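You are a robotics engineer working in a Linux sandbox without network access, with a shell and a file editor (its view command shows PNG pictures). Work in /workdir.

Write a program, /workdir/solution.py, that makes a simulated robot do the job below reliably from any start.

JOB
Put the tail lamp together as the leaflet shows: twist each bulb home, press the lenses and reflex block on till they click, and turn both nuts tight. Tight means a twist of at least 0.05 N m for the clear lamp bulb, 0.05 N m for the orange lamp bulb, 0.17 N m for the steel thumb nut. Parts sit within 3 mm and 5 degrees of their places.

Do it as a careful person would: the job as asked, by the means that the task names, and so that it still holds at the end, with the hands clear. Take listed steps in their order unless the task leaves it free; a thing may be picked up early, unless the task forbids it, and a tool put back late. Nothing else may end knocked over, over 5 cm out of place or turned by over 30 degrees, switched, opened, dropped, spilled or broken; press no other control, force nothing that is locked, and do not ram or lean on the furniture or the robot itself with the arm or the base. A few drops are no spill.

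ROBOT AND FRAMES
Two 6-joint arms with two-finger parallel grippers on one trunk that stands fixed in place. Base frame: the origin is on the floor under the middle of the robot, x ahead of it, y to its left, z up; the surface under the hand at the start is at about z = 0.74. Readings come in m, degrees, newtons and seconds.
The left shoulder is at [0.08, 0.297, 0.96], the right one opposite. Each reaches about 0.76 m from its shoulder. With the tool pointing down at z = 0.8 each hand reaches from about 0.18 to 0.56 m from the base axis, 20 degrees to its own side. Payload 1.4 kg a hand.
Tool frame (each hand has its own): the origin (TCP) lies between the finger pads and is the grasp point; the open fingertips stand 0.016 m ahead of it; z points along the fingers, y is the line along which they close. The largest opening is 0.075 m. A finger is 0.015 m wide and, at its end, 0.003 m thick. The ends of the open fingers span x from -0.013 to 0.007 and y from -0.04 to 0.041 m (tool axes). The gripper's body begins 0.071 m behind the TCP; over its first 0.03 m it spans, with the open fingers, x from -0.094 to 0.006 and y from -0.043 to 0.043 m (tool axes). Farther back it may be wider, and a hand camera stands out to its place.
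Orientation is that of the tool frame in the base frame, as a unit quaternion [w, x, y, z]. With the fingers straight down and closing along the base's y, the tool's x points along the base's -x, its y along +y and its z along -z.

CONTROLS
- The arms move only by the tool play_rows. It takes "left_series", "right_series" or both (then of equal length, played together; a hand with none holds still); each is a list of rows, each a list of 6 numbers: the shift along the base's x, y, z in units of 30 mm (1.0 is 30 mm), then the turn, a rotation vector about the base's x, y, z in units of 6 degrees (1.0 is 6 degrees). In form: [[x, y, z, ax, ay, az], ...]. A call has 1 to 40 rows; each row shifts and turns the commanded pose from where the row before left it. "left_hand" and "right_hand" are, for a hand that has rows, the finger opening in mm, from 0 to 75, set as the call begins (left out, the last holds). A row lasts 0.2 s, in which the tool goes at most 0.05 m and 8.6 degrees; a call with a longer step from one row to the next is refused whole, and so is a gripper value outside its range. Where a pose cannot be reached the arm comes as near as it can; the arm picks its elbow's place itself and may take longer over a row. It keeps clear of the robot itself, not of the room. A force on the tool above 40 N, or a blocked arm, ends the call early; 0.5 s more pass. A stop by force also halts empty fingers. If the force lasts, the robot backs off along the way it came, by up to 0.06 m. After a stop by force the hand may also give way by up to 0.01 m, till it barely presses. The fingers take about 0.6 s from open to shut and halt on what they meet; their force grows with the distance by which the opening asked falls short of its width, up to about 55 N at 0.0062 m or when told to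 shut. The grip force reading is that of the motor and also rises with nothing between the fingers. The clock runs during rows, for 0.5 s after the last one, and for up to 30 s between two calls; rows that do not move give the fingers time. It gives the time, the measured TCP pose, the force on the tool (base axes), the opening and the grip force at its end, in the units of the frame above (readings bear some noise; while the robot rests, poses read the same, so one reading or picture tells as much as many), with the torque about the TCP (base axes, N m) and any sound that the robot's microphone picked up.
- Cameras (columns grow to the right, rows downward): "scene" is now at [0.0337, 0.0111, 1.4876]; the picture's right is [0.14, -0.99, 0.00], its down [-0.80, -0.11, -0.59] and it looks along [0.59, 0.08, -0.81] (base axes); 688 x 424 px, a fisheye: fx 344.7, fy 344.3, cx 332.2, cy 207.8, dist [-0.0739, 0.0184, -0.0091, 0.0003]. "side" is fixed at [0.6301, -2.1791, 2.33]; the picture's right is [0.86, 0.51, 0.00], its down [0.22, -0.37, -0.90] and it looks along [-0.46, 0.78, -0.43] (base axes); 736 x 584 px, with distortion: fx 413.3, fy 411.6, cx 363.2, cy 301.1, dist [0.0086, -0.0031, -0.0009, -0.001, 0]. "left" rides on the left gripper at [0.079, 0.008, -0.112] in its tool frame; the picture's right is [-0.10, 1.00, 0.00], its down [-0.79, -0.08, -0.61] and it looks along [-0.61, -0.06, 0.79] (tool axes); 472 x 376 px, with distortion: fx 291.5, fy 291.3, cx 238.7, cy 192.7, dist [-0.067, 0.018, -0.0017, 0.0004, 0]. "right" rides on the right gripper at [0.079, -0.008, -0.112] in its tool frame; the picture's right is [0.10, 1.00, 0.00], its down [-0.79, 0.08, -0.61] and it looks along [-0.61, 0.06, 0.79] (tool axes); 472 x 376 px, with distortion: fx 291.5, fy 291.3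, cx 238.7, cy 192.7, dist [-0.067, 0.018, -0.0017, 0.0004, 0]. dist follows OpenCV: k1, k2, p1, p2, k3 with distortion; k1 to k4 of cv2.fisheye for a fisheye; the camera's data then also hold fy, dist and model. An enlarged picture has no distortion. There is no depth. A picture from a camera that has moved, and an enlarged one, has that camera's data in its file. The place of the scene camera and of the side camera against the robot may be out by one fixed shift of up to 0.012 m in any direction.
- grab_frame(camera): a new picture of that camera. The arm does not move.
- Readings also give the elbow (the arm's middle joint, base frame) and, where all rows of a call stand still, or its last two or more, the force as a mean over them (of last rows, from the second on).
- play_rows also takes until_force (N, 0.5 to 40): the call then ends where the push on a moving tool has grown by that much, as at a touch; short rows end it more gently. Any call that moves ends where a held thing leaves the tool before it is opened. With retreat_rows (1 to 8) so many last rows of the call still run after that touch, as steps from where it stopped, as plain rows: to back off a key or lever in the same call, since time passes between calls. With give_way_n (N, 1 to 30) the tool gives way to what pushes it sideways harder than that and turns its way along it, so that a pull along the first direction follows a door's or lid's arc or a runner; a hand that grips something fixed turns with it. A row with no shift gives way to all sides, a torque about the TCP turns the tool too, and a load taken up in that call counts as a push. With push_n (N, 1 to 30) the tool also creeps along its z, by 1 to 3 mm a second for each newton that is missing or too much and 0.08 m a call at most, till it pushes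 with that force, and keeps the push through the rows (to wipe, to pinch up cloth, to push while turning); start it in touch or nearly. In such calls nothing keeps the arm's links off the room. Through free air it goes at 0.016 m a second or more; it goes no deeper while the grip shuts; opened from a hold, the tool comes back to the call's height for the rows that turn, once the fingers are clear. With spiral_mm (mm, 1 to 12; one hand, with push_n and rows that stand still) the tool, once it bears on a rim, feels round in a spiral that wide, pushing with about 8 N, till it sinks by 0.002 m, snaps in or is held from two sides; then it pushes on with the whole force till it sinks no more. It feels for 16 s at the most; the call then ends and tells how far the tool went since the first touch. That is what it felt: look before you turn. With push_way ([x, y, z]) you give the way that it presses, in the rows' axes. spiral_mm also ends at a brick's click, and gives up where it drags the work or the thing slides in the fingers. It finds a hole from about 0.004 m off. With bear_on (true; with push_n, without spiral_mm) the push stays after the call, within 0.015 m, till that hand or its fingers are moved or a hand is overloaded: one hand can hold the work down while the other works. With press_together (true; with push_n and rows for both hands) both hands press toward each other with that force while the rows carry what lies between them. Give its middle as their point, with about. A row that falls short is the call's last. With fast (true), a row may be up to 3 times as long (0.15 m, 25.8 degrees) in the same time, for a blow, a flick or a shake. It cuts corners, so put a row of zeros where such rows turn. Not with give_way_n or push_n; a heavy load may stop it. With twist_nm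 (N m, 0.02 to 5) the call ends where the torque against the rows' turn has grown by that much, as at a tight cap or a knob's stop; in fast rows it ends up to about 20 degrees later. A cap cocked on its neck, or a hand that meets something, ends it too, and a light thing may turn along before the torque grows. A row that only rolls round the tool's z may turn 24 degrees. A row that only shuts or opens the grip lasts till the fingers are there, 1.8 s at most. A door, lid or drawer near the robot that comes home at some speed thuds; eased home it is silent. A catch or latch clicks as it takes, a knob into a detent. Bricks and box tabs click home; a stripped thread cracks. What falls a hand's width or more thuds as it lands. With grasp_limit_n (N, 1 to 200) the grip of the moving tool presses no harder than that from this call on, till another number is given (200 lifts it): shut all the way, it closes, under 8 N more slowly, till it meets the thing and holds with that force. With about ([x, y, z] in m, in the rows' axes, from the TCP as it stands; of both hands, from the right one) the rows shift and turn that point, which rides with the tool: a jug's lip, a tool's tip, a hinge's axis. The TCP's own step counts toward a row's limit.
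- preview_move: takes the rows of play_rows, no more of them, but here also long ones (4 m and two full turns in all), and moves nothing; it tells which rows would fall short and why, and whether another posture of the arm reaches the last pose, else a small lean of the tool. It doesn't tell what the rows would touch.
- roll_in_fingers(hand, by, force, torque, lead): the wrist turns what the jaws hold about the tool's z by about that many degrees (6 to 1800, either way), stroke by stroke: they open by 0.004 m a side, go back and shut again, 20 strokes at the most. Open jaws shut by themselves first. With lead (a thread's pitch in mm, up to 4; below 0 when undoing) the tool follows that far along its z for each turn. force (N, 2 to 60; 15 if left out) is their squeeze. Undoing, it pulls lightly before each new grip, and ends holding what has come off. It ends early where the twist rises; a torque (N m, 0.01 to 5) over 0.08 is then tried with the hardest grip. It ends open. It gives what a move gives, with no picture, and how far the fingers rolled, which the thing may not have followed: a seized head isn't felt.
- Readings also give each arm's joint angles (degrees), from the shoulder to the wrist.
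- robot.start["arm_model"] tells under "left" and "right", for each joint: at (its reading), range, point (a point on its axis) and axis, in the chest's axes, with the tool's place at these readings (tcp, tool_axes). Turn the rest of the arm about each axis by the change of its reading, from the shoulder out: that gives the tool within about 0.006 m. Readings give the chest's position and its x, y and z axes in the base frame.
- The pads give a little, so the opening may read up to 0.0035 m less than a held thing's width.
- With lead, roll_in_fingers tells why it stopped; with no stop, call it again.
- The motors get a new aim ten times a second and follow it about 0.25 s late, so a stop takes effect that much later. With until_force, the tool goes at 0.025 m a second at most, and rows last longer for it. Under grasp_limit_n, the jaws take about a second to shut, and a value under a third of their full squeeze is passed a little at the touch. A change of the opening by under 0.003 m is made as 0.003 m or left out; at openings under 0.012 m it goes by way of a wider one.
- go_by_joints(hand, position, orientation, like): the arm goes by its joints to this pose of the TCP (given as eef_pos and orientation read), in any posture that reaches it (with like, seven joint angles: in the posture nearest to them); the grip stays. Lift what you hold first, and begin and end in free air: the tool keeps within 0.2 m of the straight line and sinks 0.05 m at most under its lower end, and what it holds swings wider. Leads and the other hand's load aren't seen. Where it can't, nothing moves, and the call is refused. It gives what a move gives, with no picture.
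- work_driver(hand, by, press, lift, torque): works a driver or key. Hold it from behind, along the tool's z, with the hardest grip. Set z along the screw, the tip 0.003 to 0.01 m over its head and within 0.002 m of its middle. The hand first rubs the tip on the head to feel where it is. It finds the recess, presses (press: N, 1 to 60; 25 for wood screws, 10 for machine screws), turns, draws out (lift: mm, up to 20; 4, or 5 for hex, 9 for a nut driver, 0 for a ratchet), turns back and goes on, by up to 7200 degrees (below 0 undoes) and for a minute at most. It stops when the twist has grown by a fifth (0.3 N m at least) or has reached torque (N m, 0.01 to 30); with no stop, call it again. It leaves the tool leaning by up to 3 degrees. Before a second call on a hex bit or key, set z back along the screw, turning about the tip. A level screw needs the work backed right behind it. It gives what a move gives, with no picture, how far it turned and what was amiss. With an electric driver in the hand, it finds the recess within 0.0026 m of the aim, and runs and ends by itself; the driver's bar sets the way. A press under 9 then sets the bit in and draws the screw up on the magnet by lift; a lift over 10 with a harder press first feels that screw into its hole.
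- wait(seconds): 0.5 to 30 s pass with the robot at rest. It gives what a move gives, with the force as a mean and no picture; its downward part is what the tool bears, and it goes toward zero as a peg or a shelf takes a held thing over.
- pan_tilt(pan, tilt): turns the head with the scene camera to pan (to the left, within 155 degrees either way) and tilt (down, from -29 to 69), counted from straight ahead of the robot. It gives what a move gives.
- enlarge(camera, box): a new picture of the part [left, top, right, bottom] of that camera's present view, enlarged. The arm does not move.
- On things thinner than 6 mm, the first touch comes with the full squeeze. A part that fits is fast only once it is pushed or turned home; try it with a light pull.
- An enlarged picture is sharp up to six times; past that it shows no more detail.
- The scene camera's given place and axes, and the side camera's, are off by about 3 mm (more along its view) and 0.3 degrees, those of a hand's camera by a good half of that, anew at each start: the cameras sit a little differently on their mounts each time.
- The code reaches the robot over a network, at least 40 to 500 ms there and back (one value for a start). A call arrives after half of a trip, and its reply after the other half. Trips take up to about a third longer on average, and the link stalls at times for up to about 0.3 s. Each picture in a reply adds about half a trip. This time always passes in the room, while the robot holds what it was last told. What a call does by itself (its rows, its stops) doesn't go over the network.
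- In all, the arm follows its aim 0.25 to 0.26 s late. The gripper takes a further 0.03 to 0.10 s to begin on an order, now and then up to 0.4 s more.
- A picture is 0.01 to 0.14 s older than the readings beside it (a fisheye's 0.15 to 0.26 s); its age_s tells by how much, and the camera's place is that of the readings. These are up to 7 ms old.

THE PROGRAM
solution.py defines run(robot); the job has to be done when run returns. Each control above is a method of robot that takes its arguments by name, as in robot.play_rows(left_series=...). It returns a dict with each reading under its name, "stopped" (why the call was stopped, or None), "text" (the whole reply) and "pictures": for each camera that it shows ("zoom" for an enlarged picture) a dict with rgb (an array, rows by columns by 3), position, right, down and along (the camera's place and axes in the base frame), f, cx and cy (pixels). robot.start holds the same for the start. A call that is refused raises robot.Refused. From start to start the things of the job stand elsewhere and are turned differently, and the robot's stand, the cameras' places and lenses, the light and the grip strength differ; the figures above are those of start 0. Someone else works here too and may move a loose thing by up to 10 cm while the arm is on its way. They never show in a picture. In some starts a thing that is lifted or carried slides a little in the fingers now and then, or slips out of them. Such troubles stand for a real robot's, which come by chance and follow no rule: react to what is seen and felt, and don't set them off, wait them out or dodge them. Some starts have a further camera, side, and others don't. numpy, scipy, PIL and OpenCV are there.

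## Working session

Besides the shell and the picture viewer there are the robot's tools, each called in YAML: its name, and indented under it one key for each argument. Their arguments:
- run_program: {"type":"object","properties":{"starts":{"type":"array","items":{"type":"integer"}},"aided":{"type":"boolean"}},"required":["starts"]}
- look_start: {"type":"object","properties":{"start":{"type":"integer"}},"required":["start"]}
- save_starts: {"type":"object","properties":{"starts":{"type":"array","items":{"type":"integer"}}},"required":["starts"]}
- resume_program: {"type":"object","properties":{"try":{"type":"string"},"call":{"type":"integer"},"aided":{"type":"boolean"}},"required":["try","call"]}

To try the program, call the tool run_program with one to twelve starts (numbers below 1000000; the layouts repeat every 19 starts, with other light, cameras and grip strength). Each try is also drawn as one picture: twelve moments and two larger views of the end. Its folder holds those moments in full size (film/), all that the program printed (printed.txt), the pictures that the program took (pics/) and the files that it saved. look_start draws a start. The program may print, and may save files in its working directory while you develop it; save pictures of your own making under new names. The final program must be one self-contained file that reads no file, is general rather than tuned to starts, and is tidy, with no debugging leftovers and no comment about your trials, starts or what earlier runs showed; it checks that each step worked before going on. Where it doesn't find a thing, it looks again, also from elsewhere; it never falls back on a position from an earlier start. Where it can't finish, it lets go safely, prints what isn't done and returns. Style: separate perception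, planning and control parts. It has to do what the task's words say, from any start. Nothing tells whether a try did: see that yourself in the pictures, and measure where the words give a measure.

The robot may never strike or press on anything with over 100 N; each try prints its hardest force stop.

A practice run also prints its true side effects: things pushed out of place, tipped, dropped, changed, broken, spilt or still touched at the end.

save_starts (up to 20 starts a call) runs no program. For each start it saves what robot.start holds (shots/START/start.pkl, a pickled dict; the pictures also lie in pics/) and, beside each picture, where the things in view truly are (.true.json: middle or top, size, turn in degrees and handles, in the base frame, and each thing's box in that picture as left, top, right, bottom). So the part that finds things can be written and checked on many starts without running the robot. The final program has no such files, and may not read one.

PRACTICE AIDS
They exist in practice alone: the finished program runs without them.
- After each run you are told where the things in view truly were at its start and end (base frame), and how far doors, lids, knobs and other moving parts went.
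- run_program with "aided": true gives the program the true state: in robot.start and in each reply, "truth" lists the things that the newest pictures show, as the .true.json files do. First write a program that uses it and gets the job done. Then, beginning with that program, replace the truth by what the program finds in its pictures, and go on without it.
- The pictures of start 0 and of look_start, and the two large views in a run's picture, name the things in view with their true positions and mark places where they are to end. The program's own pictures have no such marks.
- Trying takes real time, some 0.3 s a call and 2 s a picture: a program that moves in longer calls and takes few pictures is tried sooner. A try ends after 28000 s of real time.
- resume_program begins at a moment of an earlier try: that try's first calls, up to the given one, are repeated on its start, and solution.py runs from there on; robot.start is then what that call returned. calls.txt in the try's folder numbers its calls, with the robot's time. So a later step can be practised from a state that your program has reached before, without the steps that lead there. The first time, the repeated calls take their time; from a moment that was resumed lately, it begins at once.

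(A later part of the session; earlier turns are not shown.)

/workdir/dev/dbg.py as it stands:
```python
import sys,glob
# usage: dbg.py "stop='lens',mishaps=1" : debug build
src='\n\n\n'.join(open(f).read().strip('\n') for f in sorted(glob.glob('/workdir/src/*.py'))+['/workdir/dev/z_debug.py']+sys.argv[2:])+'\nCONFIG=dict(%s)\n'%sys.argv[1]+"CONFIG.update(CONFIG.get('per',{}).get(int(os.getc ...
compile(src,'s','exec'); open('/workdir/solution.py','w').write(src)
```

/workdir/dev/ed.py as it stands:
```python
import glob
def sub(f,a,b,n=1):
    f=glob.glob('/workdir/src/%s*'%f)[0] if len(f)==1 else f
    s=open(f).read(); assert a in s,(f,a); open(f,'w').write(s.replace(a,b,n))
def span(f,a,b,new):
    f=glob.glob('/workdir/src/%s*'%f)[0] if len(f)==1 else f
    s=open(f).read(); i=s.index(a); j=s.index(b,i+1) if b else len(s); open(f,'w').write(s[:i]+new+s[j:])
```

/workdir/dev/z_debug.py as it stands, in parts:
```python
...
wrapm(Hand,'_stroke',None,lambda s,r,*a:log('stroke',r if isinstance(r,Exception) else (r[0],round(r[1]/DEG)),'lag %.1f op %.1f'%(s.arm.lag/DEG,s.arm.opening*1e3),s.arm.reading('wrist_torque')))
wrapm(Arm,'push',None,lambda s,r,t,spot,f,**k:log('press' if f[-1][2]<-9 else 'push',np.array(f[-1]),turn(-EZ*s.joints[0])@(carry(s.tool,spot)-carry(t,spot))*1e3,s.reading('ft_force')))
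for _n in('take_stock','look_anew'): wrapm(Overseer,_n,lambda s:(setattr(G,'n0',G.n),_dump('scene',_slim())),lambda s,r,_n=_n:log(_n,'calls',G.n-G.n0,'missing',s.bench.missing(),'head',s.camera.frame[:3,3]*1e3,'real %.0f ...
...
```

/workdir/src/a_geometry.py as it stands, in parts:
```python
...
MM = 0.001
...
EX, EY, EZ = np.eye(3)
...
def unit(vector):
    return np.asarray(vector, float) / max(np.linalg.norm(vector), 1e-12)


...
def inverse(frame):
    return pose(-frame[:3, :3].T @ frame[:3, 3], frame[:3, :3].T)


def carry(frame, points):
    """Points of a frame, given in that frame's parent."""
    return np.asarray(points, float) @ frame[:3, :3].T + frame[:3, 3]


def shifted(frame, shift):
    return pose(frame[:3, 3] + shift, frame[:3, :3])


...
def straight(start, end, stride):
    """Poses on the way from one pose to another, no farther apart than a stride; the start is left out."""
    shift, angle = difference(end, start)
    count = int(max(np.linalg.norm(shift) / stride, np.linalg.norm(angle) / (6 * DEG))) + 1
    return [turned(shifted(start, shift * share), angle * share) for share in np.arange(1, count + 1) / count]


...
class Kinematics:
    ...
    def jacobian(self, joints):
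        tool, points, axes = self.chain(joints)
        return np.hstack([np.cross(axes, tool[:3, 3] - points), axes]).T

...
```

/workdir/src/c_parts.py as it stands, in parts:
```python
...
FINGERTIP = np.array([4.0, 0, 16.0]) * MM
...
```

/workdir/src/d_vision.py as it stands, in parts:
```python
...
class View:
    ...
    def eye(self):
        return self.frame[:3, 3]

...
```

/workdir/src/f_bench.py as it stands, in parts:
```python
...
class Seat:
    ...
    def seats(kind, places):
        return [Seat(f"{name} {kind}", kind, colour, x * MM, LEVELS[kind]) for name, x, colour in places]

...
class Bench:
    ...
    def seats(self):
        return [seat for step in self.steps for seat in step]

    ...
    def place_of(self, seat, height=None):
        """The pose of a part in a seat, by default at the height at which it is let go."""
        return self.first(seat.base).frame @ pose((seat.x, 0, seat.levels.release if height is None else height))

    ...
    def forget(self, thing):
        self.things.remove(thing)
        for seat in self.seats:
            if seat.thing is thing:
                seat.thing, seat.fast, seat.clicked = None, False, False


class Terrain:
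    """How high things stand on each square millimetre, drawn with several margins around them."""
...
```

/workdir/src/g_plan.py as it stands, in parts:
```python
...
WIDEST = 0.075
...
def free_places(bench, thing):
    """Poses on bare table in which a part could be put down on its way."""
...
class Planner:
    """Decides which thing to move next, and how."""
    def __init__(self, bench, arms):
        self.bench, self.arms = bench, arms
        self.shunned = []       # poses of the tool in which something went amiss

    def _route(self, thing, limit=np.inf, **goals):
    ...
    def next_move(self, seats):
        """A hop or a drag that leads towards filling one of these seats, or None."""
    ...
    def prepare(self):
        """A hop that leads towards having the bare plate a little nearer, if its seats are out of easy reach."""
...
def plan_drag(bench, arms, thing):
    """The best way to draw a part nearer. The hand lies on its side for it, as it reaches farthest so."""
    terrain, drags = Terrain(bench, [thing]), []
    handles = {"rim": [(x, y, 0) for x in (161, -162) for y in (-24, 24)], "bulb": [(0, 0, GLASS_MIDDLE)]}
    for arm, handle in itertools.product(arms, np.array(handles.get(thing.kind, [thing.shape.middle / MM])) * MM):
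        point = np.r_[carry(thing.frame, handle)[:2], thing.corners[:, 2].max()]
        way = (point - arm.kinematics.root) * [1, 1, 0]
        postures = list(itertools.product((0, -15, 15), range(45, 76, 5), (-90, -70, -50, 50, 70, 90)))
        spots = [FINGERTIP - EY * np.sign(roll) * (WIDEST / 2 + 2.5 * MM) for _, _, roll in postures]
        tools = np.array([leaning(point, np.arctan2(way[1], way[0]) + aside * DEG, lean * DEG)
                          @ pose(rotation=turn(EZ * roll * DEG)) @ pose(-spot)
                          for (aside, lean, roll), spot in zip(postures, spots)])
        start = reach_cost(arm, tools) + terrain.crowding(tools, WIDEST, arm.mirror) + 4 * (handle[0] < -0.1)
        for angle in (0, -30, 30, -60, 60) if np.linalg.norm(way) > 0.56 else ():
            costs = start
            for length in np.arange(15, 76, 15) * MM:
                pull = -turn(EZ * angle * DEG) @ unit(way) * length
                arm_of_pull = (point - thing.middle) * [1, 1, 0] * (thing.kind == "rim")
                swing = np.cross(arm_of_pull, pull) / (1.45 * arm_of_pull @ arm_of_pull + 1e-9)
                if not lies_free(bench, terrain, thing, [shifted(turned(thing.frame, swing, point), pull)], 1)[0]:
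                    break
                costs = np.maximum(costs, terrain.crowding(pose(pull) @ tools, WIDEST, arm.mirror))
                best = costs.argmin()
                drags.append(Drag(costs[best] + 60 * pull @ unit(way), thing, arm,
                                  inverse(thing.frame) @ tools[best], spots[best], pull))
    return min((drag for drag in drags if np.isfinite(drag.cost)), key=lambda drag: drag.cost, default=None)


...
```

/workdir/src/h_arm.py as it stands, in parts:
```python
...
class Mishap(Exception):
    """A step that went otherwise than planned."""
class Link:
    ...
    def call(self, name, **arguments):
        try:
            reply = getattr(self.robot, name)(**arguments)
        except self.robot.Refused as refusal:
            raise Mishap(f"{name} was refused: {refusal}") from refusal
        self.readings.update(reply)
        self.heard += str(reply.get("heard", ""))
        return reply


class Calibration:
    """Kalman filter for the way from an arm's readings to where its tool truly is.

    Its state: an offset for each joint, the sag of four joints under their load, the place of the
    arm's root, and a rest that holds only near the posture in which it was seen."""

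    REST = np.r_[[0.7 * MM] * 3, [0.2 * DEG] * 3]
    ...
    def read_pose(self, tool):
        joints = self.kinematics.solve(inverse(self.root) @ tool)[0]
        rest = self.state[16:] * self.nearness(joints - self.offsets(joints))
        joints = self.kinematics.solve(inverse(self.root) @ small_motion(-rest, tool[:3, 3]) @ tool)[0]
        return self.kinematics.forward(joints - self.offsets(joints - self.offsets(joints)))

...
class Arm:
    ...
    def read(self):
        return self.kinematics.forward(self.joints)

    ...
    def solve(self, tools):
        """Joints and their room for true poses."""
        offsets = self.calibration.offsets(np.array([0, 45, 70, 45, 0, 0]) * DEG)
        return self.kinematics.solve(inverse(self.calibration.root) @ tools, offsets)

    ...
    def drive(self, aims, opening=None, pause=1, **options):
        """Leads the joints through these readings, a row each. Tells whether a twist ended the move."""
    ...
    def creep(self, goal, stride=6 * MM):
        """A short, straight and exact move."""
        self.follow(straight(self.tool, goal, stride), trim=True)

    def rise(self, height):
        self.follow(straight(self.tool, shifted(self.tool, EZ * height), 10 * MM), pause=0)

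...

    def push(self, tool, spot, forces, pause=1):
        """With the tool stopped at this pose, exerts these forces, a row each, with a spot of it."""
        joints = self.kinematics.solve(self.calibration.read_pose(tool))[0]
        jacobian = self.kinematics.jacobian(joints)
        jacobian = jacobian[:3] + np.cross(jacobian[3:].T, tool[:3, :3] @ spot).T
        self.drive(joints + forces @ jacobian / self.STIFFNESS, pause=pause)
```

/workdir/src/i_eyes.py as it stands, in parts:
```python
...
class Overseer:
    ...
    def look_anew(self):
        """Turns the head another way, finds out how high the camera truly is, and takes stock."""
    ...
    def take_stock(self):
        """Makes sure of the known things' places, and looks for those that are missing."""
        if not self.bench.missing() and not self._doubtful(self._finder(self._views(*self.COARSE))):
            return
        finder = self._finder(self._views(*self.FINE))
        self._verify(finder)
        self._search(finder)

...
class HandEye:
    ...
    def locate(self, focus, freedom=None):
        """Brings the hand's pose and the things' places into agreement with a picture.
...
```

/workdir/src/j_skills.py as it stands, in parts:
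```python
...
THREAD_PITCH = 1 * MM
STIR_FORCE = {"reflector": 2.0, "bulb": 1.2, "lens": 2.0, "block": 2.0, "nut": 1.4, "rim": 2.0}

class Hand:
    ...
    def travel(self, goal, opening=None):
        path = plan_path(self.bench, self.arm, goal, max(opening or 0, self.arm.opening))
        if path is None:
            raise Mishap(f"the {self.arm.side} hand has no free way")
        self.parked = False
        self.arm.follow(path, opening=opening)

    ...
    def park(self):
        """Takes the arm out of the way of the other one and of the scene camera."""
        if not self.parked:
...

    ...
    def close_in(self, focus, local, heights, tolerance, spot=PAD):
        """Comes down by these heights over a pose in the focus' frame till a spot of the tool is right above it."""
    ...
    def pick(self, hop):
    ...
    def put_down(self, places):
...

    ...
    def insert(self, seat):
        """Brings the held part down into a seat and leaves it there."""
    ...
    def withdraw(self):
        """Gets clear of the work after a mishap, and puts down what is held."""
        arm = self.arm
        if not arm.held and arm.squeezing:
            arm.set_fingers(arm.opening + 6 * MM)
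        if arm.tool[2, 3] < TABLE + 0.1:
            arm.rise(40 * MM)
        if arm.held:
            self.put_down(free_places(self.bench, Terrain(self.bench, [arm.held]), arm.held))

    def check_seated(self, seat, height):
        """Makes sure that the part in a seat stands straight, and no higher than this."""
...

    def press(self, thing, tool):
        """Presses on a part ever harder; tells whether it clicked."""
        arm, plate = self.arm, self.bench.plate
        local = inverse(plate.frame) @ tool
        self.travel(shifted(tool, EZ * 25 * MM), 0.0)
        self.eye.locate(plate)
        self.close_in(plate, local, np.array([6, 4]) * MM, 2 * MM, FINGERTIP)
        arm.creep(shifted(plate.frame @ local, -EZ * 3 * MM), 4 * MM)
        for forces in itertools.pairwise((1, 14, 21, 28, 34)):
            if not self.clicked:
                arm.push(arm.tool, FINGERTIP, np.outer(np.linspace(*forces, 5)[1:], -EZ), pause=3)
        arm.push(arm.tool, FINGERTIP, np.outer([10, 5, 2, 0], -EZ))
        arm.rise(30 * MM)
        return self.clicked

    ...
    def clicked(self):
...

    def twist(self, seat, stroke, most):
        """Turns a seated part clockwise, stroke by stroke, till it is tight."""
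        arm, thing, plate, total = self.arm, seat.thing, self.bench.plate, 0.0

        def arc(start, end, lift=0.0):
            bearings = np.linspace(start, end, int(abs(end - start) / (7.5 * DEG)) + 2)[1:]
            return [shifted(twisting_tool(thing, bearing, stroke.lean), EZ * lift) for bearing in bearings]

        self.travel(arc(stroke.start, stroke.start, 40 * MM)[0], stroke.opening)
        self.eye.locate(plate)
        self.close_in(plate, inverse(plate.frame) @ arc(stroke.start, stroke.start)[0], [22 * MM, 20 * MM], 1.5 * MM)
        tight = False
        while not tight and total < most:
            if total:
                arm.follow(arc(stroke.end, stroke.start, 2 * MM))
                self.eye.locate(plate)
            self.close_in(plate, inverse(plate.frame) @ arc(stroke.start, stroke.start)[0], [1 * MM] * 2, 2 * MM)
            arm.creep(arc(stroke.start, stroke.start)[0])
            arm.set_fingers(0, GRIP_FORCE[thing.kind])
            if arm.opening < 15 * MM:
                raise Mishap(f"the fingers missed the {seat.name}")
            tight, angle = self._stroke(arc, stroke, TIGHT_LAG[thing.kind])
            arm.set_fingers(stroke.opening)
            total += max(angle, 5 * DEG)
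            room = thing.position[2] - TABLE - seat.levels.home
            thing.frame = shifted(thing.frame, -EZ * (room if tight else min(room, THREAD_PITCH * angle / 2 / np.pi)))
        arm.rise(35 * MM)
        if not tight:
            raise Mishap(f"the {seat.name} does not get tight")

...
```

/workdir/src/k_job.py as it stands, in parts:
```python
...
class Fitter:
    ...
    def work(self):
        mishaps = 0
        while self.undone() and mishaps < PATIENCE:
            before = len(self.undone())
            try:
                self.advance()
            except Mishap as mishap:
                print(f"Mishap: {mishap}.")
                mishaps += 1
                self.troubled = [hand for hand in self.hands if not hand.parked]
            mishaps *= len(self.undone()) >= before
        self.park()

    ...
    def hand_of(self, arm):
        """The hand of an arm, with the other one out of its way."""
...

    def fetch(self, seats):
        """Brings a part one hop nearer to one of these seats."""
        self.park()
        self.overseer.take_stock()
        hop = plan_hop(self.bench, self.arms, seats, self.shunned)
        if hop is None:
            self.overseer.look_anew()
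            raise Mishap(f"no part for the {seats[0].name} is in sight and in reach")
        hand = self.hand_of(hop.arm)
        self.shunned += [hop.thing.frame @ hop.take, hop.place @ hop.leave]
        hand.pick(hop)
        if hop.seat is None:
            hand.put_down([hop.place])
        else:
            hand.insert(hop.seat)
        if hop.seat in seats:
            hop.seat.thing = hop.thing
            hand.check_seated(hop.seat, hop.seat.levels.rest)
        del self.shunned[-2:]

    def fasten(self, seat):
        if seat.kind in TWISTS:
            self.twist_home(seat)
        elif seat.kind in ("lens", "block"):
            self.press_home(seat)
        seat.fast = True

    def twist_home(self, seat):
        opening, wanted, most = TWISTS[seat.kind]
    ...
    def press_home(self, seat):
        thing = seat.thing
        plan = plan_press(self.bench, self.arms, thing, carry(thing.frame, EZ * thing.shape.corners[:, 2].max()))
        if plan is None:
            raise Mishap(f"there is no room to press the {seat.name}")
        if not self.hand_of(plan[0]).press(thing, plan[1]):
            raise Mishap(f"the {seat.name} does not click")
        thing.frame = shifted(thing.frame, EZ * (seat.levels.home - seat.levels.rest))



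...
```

```bash
cd /workdir && cat > /tmp/e.py <<'E'
exec(open('/workdir/dev/ed.py').read())
sub('g','''        way = (point - arm.kinematics.root) * [1, 1, 0]
''','''        way = (point - arm.kinematics.root) * [1, 1, 0]
        if np.linalg.norm(way) < 0.55 or point[1] * arm.mirror < -0.1:
            continue
''')
sub('g','(0, -30, 30, -60, 60) if np.linalg.norm(way) > 0.56 else ():','(0, -30, 30, -60, 60):')
span('h','    def push(self',None,'''    def push(self, tools, spot, forces, pause=1):
        """With the tool stopped at a pose, or led through poses, exerts these forces, a row each, with a spot of it."""
        aims = []
        for tool, force in zip(np.broadcast_to(tools, (len(forces), 4, 4)), forces):
            joints = self.kinematics.solve(self.calibration.read_pose(tool))[0]
            wrench = np.r_[force, np.cross(tool[:3, :3] @ spot, force)]
            aims.append(joints + wrench @ self.kinematics.jacobian(joints) / self.STIFFNESS)
        self.drive(aims, pause=pause)
''')
sub('h','''        return reply


class Calibration''','''        return reply

    def has_heard(self, sound):
        """Whether there was such a sound since this was last asked."""
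        heard, self.heard = sound in self.heard, self.heard.replace(sound, "")
        return heard


class Calibration''')
sub('j','free_places(self.bench, Terrain(self.bench, [arm.held]), arm.held)','free_places(self.bench, arm.held) or [arm.held.frame]')
span('j','    def press(self, thing, tool)','    def twist(','''    def drag(self, drag):
        """Bears on a part with a fingertip and draws it along the table."""
        arm, thing = self.arm, drag.thing
        self.travel(shifted(thing.frame @ drag.take, EZ * 35 * MM), WIDEST)
        self.eye.locate(thing)
        self.close_in(thing, drag.take, np.array([10, 6, 5]) * MM, 2 * MM, drag.spot)
        start, bearing = thing.frame @ drag.take, -DRAG_FORCE * EZ
        path = straight(start, shifted(start, drag.pull), 4 * MM)
        arm.push(start, drag.spot, np.outer([0, 0.4, 0.7, 1], bearing), pause=0)
        self.bench.forget(thing)
        arm.push(np.array(path), drag.spot, [bearing + 0.5 * DRAG_FORCE * unit(drag.pull)] * len(path))
        arm.push(arm.tool, drag.spot, np.outer([0.7, 0.3, 0], bearing), pause=0)
        arm.rise(35 * MM)

    def press(self, tool):
        """Presses ever harder with the shut fingers at this pose; tells whether something clicked."""
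        arm, plate = self.arm, self.bench.plate
        local = inverse(plate.frame) @ tool
        self.travel(shifted(tool, EZ * 25 * MM), 0.0)
        self.eye.locate(plate)
        self.close_in(plate, local, np.array([6, 4]) * MM, 2 * MM, FINGERTIP)
        arm.creep(shifted(plate.frame @ local, -EZ * 3 * MM), 4 * MM)
        for forces in itertools.pairwise(PRESS_FORCES):
            arm.push(arm.tool, FINGERTIP, np.outer(np.linspace(*forces, 5)[1:], -EZ), pause=3)
            if clicked := self.link.has_heard("snap"):
                break
        arm.push(arm.tool, FINGERTIP, np.outer([10, 5, 2, 0], -EZ))
        arm.rise(30 * MM)
        return clicked

''')
sub('j','STIR_FORCE = ','PRESS_FORCES, DRAG_FORCE = (1, 15, 22, 28, 34), 4.0\nSTIR_FORCE = ')
sub('k','''        self.shunned = []       # poses of the tool in which something went amiss
''','''        self.planner = Planner(self.bench, self.arms)
''')
sub('k','''            mishaps *= len''','''            if self.link.has_heard("pop"):      # a catch has let go, and it could be any of them
                for seat in self.bench.seats:
                    seat.fast &= not seat.clicked
            mishaps *= len''')
span('k','    def fetch(self','    def fasten','''    def fetch(self, seats):
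        """Makes one move towards filling one of these seats."""
        self.park()
        self.overseer.take_stock()
        move = self.planner.prepare() or self.planner.next_move(seats)
        if move is None:
            self.overseer.look_anew()
            raise Mishap(f"no part for the {seats[0].name} is in sight and in reach")
        if isinstance(move, Drag):
            self.hand_of(move.arm).drag(move)
        else:
            self.make_hop(move)

    def make_hop(self, hop):
        hand = self.hand_of(hop.arm)
        self.planner.shunned.append(hop.thing.frame @ hop.take)
        hand.pick(hop)
        self.planner.shunned[-1] = hop.place @ hop.leave
        if hop.seat is None:
            hand.put_down([hop.place])
        else:
            hand.insert(hop.seat)
        if hop.seat in self.bench.seats:
            hop.seat.thing = hop.thing
            hand.check_seated(hop.seat, hop.seat.levels.rest)
        self.planner.shunned.pop()

''')
sub('k','''        if not self.hand_of(plan[0]).press(thing, plan[1]):
            raise Mishap(f"the {seat.name} does not click")
        thing.frame = shifted(thing.frame, EZ * (seat.levels.home - seat.levels.rest))

''','''        seat.clicked |= self.hand_of(plan[0]).press(plan[1])
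        if not seat.clicked:
            raise Mishap(f"the {seat.name} does not click")
        thing.frame = self.bench.place_of(seat, seat.levels.home)
''')
d='/workdir/dev/z_debug.py'
sub(d,"carry(t,spot))*1e3,s.reading","carry(np.reshape(t,(-1,4,4))[-1],spot))*1e3,s.reading")
E
python /tmp/e.py && python dev/dbg.py "mishaps=4,per={21:dict(skip=['reflector','bulb']),35:dict(skip=['reflector','bulb']),36:dict(skip=['reflector','bulb','lens','block'])}"
```

```text
(no output)
```

run_program:
  starts: [21,35,36,27]
  aided: true

```text
start 21: the program ran to its end; ended at 1424 s after 786 calls; force stops 0; side effects: none; picture: runs/029_start21/film.png
truly, at the start (base frame, m): lamp back plate middle [0.545, -0.119, 0.758], turned -89.0 degrees; lamp reflector middle [0.657, 0.176, 0.751], turned 0.0 degrees; lamp reflector middle [0.389, 0.147, 0.751], turned 49.0 degrees; lamp reflector middle [0.58, 0.21, 0.751], turned 64.0 degrees; lamp reflector middle [0.44, 0.242, 0.751], turned 97.0 degrees; lamp rim middle [0.643, -0.134, 0.746], turned -90.0 degrees; clear lamp bulb middle [0.358, -0.284, 0.751], turned -131.0 degrees; orange lamp bulb middle [0.469, -0.085, 0.751], turned 128.0 degrees; clear lamp bulb middle [0.353, -0.066, 0.751], turned -142.0 degrees; clear lamp bulb middle [0.371, -0.15, 0.751], turned -65.0 degrees; red lens middle [0.504, -0.399, 0.769], turned -27.0 degrees; orange lens middle [0.445, -0.227, 0.769], turned -151.0 degrees; clear lens middle [0.41, -0.424, 0.769], turned 116.0 degrees; red lens middle [0.602, -0.416, 0.769], turned -174.0 degrees; red reflex block middle [0.438, -0.319, 0.753], turned 60.0 degrees; steel thumb nut middle [0.572, 0.322, 0.748], turned -30.0 degrees
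truly, at the end (base frame, m): lamp back plate middle [0.541, -0.116, 0.758], turned -90.0 degrees; lamp reflector middle [0.657, 0.176, 0.751], turned 0.0 degrees; lamp reflector middle [0.389, 0.147, 0.751], turned 49.0 degrees; lamp reflector middle [0.58, 0.21, 0.751], turned 64.0 degrees; lamp reflector middle [0.44, 0.242, 0.751], turned 97.0 degrees; lamp rim middle [0.541, -0.115, 0.758], turned -90.0 degrees; clear lamp bulb middle [0.358, -0.284, 0.751], turned -131.0 degrees; orange lamp bulb middle [0.469, -0.085, 0.751], turned 128.0 degrees; clear lamp bulb middle [0.353, -0.066, 0.751], turned -142.0 degrees; clear lamp bulb middle [0.372, -0.15, 0.751], turned -64.0 degrees; red lens middle [0.541, -0.196, 0.781], turned 180.0 degrees; orange lens middle [0.541, -0.068, 0.781], turned -180.0 degrees; clear lens middle [0.541, -0.132, 0.781], turned 180.0 degrees; red lens middle [0.541, -0.004, 0.781], turned -180.0 degrees; red reflex block middle [0.541, -0.243, 0.765], turned 90.0 degrees; steel thumb nut middle [0.541, 0.052, 0.772], turned -117.0 degrees
Mishap: the BACK lens does not sit as it should.

start 35: the program ran to its end; ended at 122 s after 59 calls; force stops 0; side effects: none; picture: runs/029_start35/film.png
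truly, at the start (base frame, m): lamp back plate middle [0.591, -0.016, 0.758], turned -93.0 degrees; lamp reflector middle [0.478, 0.126, 0.751], turned 71.0 degrees; lamp reflector middle [0.42, 0.264, 0.751], turned -104.0 degrees; lamp reflector middle [0.504, 0.382, 0.751], turned -44.0 degrees; lamp reflector middle [0.541, 0.229, 0.751], turned 17.0 degrees; lamp rim middle [0.729, -0.002, 0.746], turned -80.0 degrees; clear lamp bulb middle [0.451, 0.039, 0.751], turned 133.0 degrees; orange lamp bulb middle [0.399, 0.143, 0.751], turned 155.0 degrees; clear lamp bulb middle [0.48, -0.056, 0.768], turned -80.0 degrees; clear lamp bulb middle [0.413, -0.232, 0.751], turned 172.0 degrees; red lens middle [0.563, -0.44, 0.769], turned 148.0 degrees; orange lens middle [0.49, -0.129, 0.769], turned -104.0 degrees; clear lens middle [0.743, -0.308, 0.769], turned 95.0 degrees; red lens middle [0.511, -0.254, 0.769], turned -8.0 degrees; red reflex block middle [0.457, -0.422, 0.753], turned -39.0 degrees; steel thumb nut middle [0.628, 0.283, 0.748], turned -149.0 degrees
truly, at the end (base frame, m): lamp back plate middle [0.591, -0.016, 0.758], turned -93.0 degrees; lamp reflector middle [0.478, 0.126, 0.751], turned 71.0 degrees; lamp reflector middle [0.42, 0.264, 0.751], turned -104.0 degrees; lamp reflector middle [0.504, 0.382, 0.751], turned -44.0 degrees; lamp reflector middle [0.541, 0.229, 0.751], turned 17.0 degrees; lamp rim middle [0.729, -0.002, 0.746], turned -80.0 degrees; clear lamp bulb middle [0.451, 0.039, 0.751], turned 133.0 degrees; orange lamp bulb middle [0.399, 0.143, 0.751], turned 155.0 degrees; clear lamp bulb middle [0.48, -0.056, 0.768], turned -80.0 degrees; clear lamp bulb middle [0.413, -0.232, 0.751], turned 172.0 degrees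; red lens middle [0.563, -0.44, 0.769], turned 148.0 degrees; orange lens middle [0.472, -0.342, 0.769], turned -90.0 degrees; clear lens middle [0.743, -0.308, 0.769], turned 95.0 degrees; red lens middle [0.511, -0.254, 0.769], turned -8.0 degrees; steel thumb nut middle [0.628, 0.283, 0.748], turned -149.0 degrees; leaflet middle [0.926, -0.108, 0.873], turned -87.0 degrees
CRASH

start 36: the program ran to its end; ended at 981 s after 573 calls; force stops 0; side effects: none; picture: runs/029_start36/film.png
truly, at the start (base frame, m): lamp back plate middle [0.538, -0.031, 0.758], turned -92.0 degrees; lamp reflector middle [0.421, 0.346, 0.751], turned -172.0 degrees; lamp reflector middle [0.447, 0.233, 0.751], turned 65.0 degrees; lamp reflector middle [0.581, 0.364, 0.751], turned 15.0 degrees; lamp reflector middle [0.604, 0.213, 0.751], turned -96.0 degrees; lamp rim middle [0.656, -0.049, 0.746], turned -88.0 degrees; clear lamp bulb middle [0.427, -0.207, 0.751], turned -164.0 degrees; orange lamp bulb middle [0.498, -0.296, 0.751], turned -100.0 degrees; clear lamp bulb middle [0.366, 0.053, 0.751], turned 8.0 degrees; clear lamp bulb middle [0.437, 0.165, 0.751], turned 134.0 degrees; red lens middle [0.687, -0.4, 0.769], turned -60.0 degrees; orange lens middle [0.402, -0.313, 0.769], turned 131.0 degrees; clear lens middle [0.467, -0.458, 0.769], turned -83.0 degrees; red lens middle [0.59, -0.28, 0.769], turned -2.0 degrees; red reflex block middle [0.381, -0.119, 0.753], turned -166.0 degrees; steel thumb nut middle [0.378, 0.184, 0.748], turned 159.0 degrees
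truly, at the end (base frame, m): 
Mishap: the nut sticks on its way down.
Mishap: the nut sticks on its way down.
Mishap: the nut sticks on its way down.

start 27: the program ran to its end; ended at 128 s after 53 calls; force stops 0; side effects: none; picture: runs/029_start27/film.png
truly, at the start (base frame, m): lamp back plate middle [0.592, -0.05, 0.758], turned -91.0 degrees; lamp reflector middle [0.569, 0.211, 0.751], turned -16.0 degrees; lamp reflector middle [0.427, -0.092, 0.751], turned -161.0 degrees; lamp reflector middle [0.451, 0.338, 0.751], turned 26.0 degrees; lamp reflector middle [0.408, 0.032, 0.751], turned -172.0 degrees; lamp rim middle [0.727, -0.067, 0.746], turned -87.0 degrees; clear lamp bulb middle [0.445, -0.316, 0.751], turned 177.0 degrees; orange lamp bulb middle [0.498, 0.22, 0.751], turned 129.0 degrees; clear lamp bulb middle [0.676, 0.17, 0.751], turned -22.0 degrees; clear lamp bulb middle [0.498, 0.13, 0.751], turned 150.0 degrees; red lens middle [0.577, -0.498, 0.769], turned -38.0 degrees; orange lens middle [0.468, -0.43, 0.769], turned 16.0 degrees; clear lens middle [0.565, -0.316, 0.769], turned -92.0 degrees; red lens middle [0.447, -0.204, 0.769], turned -69.0 degrees; red reflex block middle [0.641, -0.314, 0.753], turned -9.0 degrees; steel thumb nut middle [0.69, 0.23, 0.748], turned -54.0 degrees
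truly, at the end (base frame, m): lamp back plate middle [0.592, -0.05, 0.758], turned -91.0 degrees; lamp reflector middle [0.569, 0.211, 0.751], turned -16.0 degrees; lamp reflector middle [0.427, -0.092, 0.751], turned -161.0 degrees; lamp reflector middle [0.451, 0.338, 0.751], turned 26.0 degrees; lamp reflector middle [0.408, 0.032, 0.751], turned -172.0 degrees; lamp rim middle [0.727, -0.067, 0.746], turned -87.0 degrees; orange lamp bulb middle [0.498, 0.22, 0.751], turned 129.0 degrees; clear lamp bulb middle [0.676, 0.17, 0.751], turned -22.0 degrees; clear lamp bulb middle [0.498, 0.13, 0.751], turned 150.0 degrees; red lens middle [0.577, -0.498, 0.769], turned -38.0 degrees; orange lens middle [0.468, -0.43, 0.769], turned 16.0 degrees; red lens middle [0.445, -0.531, 0.769], turned -104.0 degrees; red reflex block middle [0.641, -0.314, 0.753], turned -9.0 degrees; steel thumb nut middle [0.69, 0.23, 0.748], turned -54.0 degrees; steel thumb nut middle [0.434, 0.116, 0.748], turned 98.0 degrees; leaflet middle [0.893, 0.036, 0.873], turned -91.0 degrees
CRASH
```

```bash
cd /workdir && dev/sum.sh 029
```

```text
== 029_start21
 |31 Rlen 20>20 m. m. **63 the BACK lens does not sit as it should**!p |76 Rlen -15>-15 m. m.!p |129 Rlen -5>-5 m. m.s.!p |186 Rlen 25>25t |206 Llen 50>50 m.s.. m.s.!p |280 Rblo 30>30 m.s..!p |335 Rrim 40>40 m.s. |377 Lnut 35>35 m. tw~27T |626 Lnut 50>50t |647 Rnut 15>15 m. tw~10T
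END 786 t=1424 undone 0 real 1365 cpu 44
== 029_start27
 |31 Rlen 5>5t |47 Rpla 30>30t
Traceback
  File "solution.py", line 2440, in run
    try: G.fitter.work()
         ~13^^
  File "solution.py", line 2242, in work
    self.advance()
    ~12^^
  File "solution.py", line 2362, in g
    try: r=f(self,*a,**k)
           ~^^^^^^^^^^^^^
  File "solution.py", line 2270, in advance
    self.fetch([seat for seat in step if not seat.thing])
    ~10^^^^^^^^^^^^^^^^^^^^^^^^^^^^^^^^^^^^^^^^^^^
  File "solution.py", line 2293, in fetch
    self.make_hop(move)
    ~13^^^^^^
  File "solution.py", line 2298, in make_hop
    hand.pick(hop)
    ~9^^^^^
  File "solution.py", line 2362, in g
    try: r=f(self,*a,**k)
           ~^^^^^^^^^^^^^
  File "solution.py", line 2020, in pick
    arm.set_fingers(0, GRIP_FORCE[thing.kind])
                       ~10^^^^^^^^^^^^
KeyError: 'plate'

END 53 t=128 undone 16 real 96 cpu 12
== 029_start35
 |31 Rlen 10>10t |51 Rpla 35>35t
Traceback
  File "solution.py", line 2440, in run
    try: G.fitter.work()
         ~13^^
  File "solution.py", line 2242, in work
    self.advance()
    ~12^^
  File "solution.py", line 2362, in g
    try: r=f(self,*a,**k)
           ~^^^^^^^^^^^^^
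  File "solution.py", line 2270, in advance
    self.fetch([seat for seat in step if not seat.thing])
    ~10^^^^^^^^^^^^^^^^^^^^^^^^^^^^^^^^^^^^^^^^^^^
  File "solution.py", line 2293, in fetch
    self.make_hop(move)
    ~13^^^^^^
  File "solution.py", line 2298, in make_hop
    hand.pick(hop)
    ~9^^^^^
  File "solution.py", line 2362, in g
    try: r=f(self,*a,**k)
           ~^^^^^^^^^^^^^
  File "solution.py", line 2020, in pick
    arm.set_fingers(0, GRIP_FORCE[thing.kind])
                       ~10^^^^^^^^^^^^
KeyError: 'plate'

END 59 t=122 undone 8 real 97 cpu 12
== 029_start36
 |31 Rrim 35>35 m. |67 Lnut 20>20 m. tw~15T |229 drag F:nut |248 drag F:nut |267 drag F:nut |286 drag F:nut |307 drag F:nut F:ref |328 drag F:nut |349 drag F:nut |366 Lnut 50>50t |391 Rnut 15>15 m. **426 the nut sticks on its way down** |434 Rnut 15>15 m.s.. **490 the nut sticks on its way down** |498 Rnut 15>15 m.s..s. **563 the nut sticks on its way down** |571 Rnut 15>15 **573 the nut does not show where it should be**
END 573 t=980 undone 1 real 890 cpu 44
```

```bash
cd /workdir && ls && ls src dev runs | head -150 && wc -l src/*.py
```

```text
data
dev
exp
old
pics
runs
shots
solution.py
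src
start0
view
dev:
armfit.py
build.py
bundle.py
dbg.py
draw.py
ed.py
fingerfit.py
fit0.py
layouts.py
lg
lib.py
mont.py
montage0.py
plan_test.py
play.py
plot.py
pshapes.py
pt
reach.py
rect.py
replay.py
sum.sh
survey_test.py
t.py
z_debug.py

runs:
002_start3
003_start0
004_start3
005_start18
006_start3
006_start5
007_start18
008_start18
009_start18
009_start37
010_start0
010_start18
011_start0
012_start18
012_start37
013_start18
014_start18
015_start18
016_start18
017_start37
018_start37
019_start37
020_start0
021_start19
021_start20
021_start21
021_start22
021_start23
021_start24
021_start25
021_start26
021_start27
021_start28
022_start29
022_start30
022_start31
022_start32
022_start33
022_start34
022_start35
022_start36
022_start56
023_start27
024_start20
024_start21
025_start19
025_start20
025_start21
025_start23
026_start19
026_start20
026_start21
026_start24
027_start19
027_start20
027_start21
028_start19
028_start20
028_start21
028_start24
029_start21
029_start27
029_start35
029_start36

src:
a_geometry.py
b_shapes.py
c_parts.py
d_vision.py
e_survey.py
f_bench.py
g_plan.py
h_arm.py
i_eyes.py
j_skills.py
k_job.py
   156 src/a_geometry.py
   204 src/b_shapes.py
   150 src/c_parts.py
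   220 src/d_vision.py
   225 src/e_survey.py
   175 src/f_bench.py
   384 src/g_plan.py
   221 src/h_arm.py
   201 src/i_eyes.py
   257 src/j_skills.py
   127 src/k_job.py
  2320 total
```

```bash
cd /workdir && cat src/k_job.py
```

```text
# =============================================================================
# The job
# =============================================================================

PATIENCE = 8        # mishaps in a row, with no part made fast in between, before giving up
# For parts that are twisted: the opening between strokes, the stroke wanted, and the most that they may need.
TWISTS = {"bulb": (34 * MM, 110 * DEG, 300 * DEG), "nut": (30 * MM, 200 * DEG, 4000 * DEG)}


class Fitter:
    """Works through the leaflet's steps."""

    def __init__(self, robot):
        self.link, self.bench = Link(robot), Bench()
        self.overseer = Overseer(self.link, self.bench)
        self.hands = [Hand(self.link, self.bench, side) for side in SIDES]
        self.arms = [hand.arm for hand in self.hands]
        self.uncalibrated, self.troubled = list(self.hands), []
        self.planner = Planner(self.bench, self.arms)

    def undone(self):
        return [seat for seat in self.bench.seats if not seat.fast]

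    def work(self):
        mishaps = 0
        while self.undone() and mishaps < PATIENCE:
            before = len(self.undone())
            try:
                self.advance()
            except Mishap as mishap:
                print(f"Mishap: {mishap}.")
                mishaps += 1
                self.troubled = [hand for hand in self.hands if not hand.parked]
            if self.link.has_heard("pop"):      # a catch has let go, and it could be any of them
                for seat in self.bench.seats:
                    seat.fast &= not seat.clicked
            mishaps *= len(self.undone()) >= before
        self.park()

    def advance(self):
        """Does the next thing that there is to do."""
        step = next(step for step in self.bench.steps if self.undone()[0] in step)
        filled = [seat for seat in step if seat.thing and not seat.fast]
        if self.troubled:
            self.troubled.pop().withdraw()
        elif not self.bench.plate:
            self.park()
            self.overseer.look_anew()
            if not self.bench.plate:
                raise Mishap("the back plate is not to be seen")
        elif self.uncalibrated:
            self.hand_of(self.uncalibrated[-1].arm).calibrate()
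            self.uncalibrated.pop()
        elif filled:
            self.fasten(filled[0])
        else:
            self.fetch([seat for seat in step if not seat.thing])

    def park(self):
        for hand in self.hands:
            hand.park()

    def hand_of(self, arm):
        """The hand of an arm, with the other one out of its way."""
        hand, other = sorted(self.hands, key=lambda hand: hand.arm is not arm)
        other.park()
        return hand

    def fetch(self, seats):
        """Makes one move towards filling one of these seats."""
        self.park()
        self.overseer.take_stock()
        move = self.planner.prepare() or self.planner.next_move(seats)
        if move is None:
            self.overseer.look_anew()
            raise Mishap(f"no part for the {seats[0].name} is in sight and in reach")
        if isinstance(move, Drag):
            self.hand_of(move.arm).drag(move)
        else:
            self.make_hop(move)

    def make_hop(self, hop):
        hand = self.hand_of(hop.arm)
        self.planner.shunned.append(hop.thing.frame @ hop.take)
        hand.pick(hop)
        self.planner.shunned[-1] = hop.place @ hop.leave
        if hop.seat is None:
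            hand.put_down([hop.place])
        else:
            hand.insert(hop.seat)
        if hop.seat in self.bench.seats:
            hop.seat.thing = hop.thing
            hand.check_seated(hop.seat, hop.seat.levels.rest)
        self.planner.shunned.pop()

    def fasten(self, seat):
        if seat.kind in TWISTS:
            self.twist_home(seat)
        elif seat.kind in ("lens", "block"):
            self.press_home(seat)
        seat.fast = True

    def twist_home(self, seat):
        opening, wanted, most = TWISTS[seat.kind]
        stroke = plan_stroke(self.bench, self.arms, seat.thing, opening, wanted)
        if stroke is None:
            raise Mishap(f"there is no room to turn the {seat.name}")
        hand = self.hand_of(stroke.arm)
        hand.twist(seat, stroke, most)
        hand.check_seated(seat, seat.levels.home)

    def press_home(self, seat):
        thing = seat.thing
        plan = plan_press(self.bench, self.arms, thing, carry(thing.frame, EZ * thing.shape.corners[:, 2].max()))
        if plan is None:
            raise Mishap(f"there is no room to press the {seat.name}")
        seat.clicked |= self.hand_of(plan[0]).press(plan[1])
        if not seat.clicked:
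            raise Mishap(f"the {seat.name} does not click")
        thing.frame = self.bench.place_of(seat, seat.levels.home)


def run(robot):
    fitter = Fitter(robot)
    fitter.work()
    undone = ", ".join(seat.name for seat in fitter.undone())
    print(f"Not done: {undone}." if undone else "The tail lamp is put together.")
```

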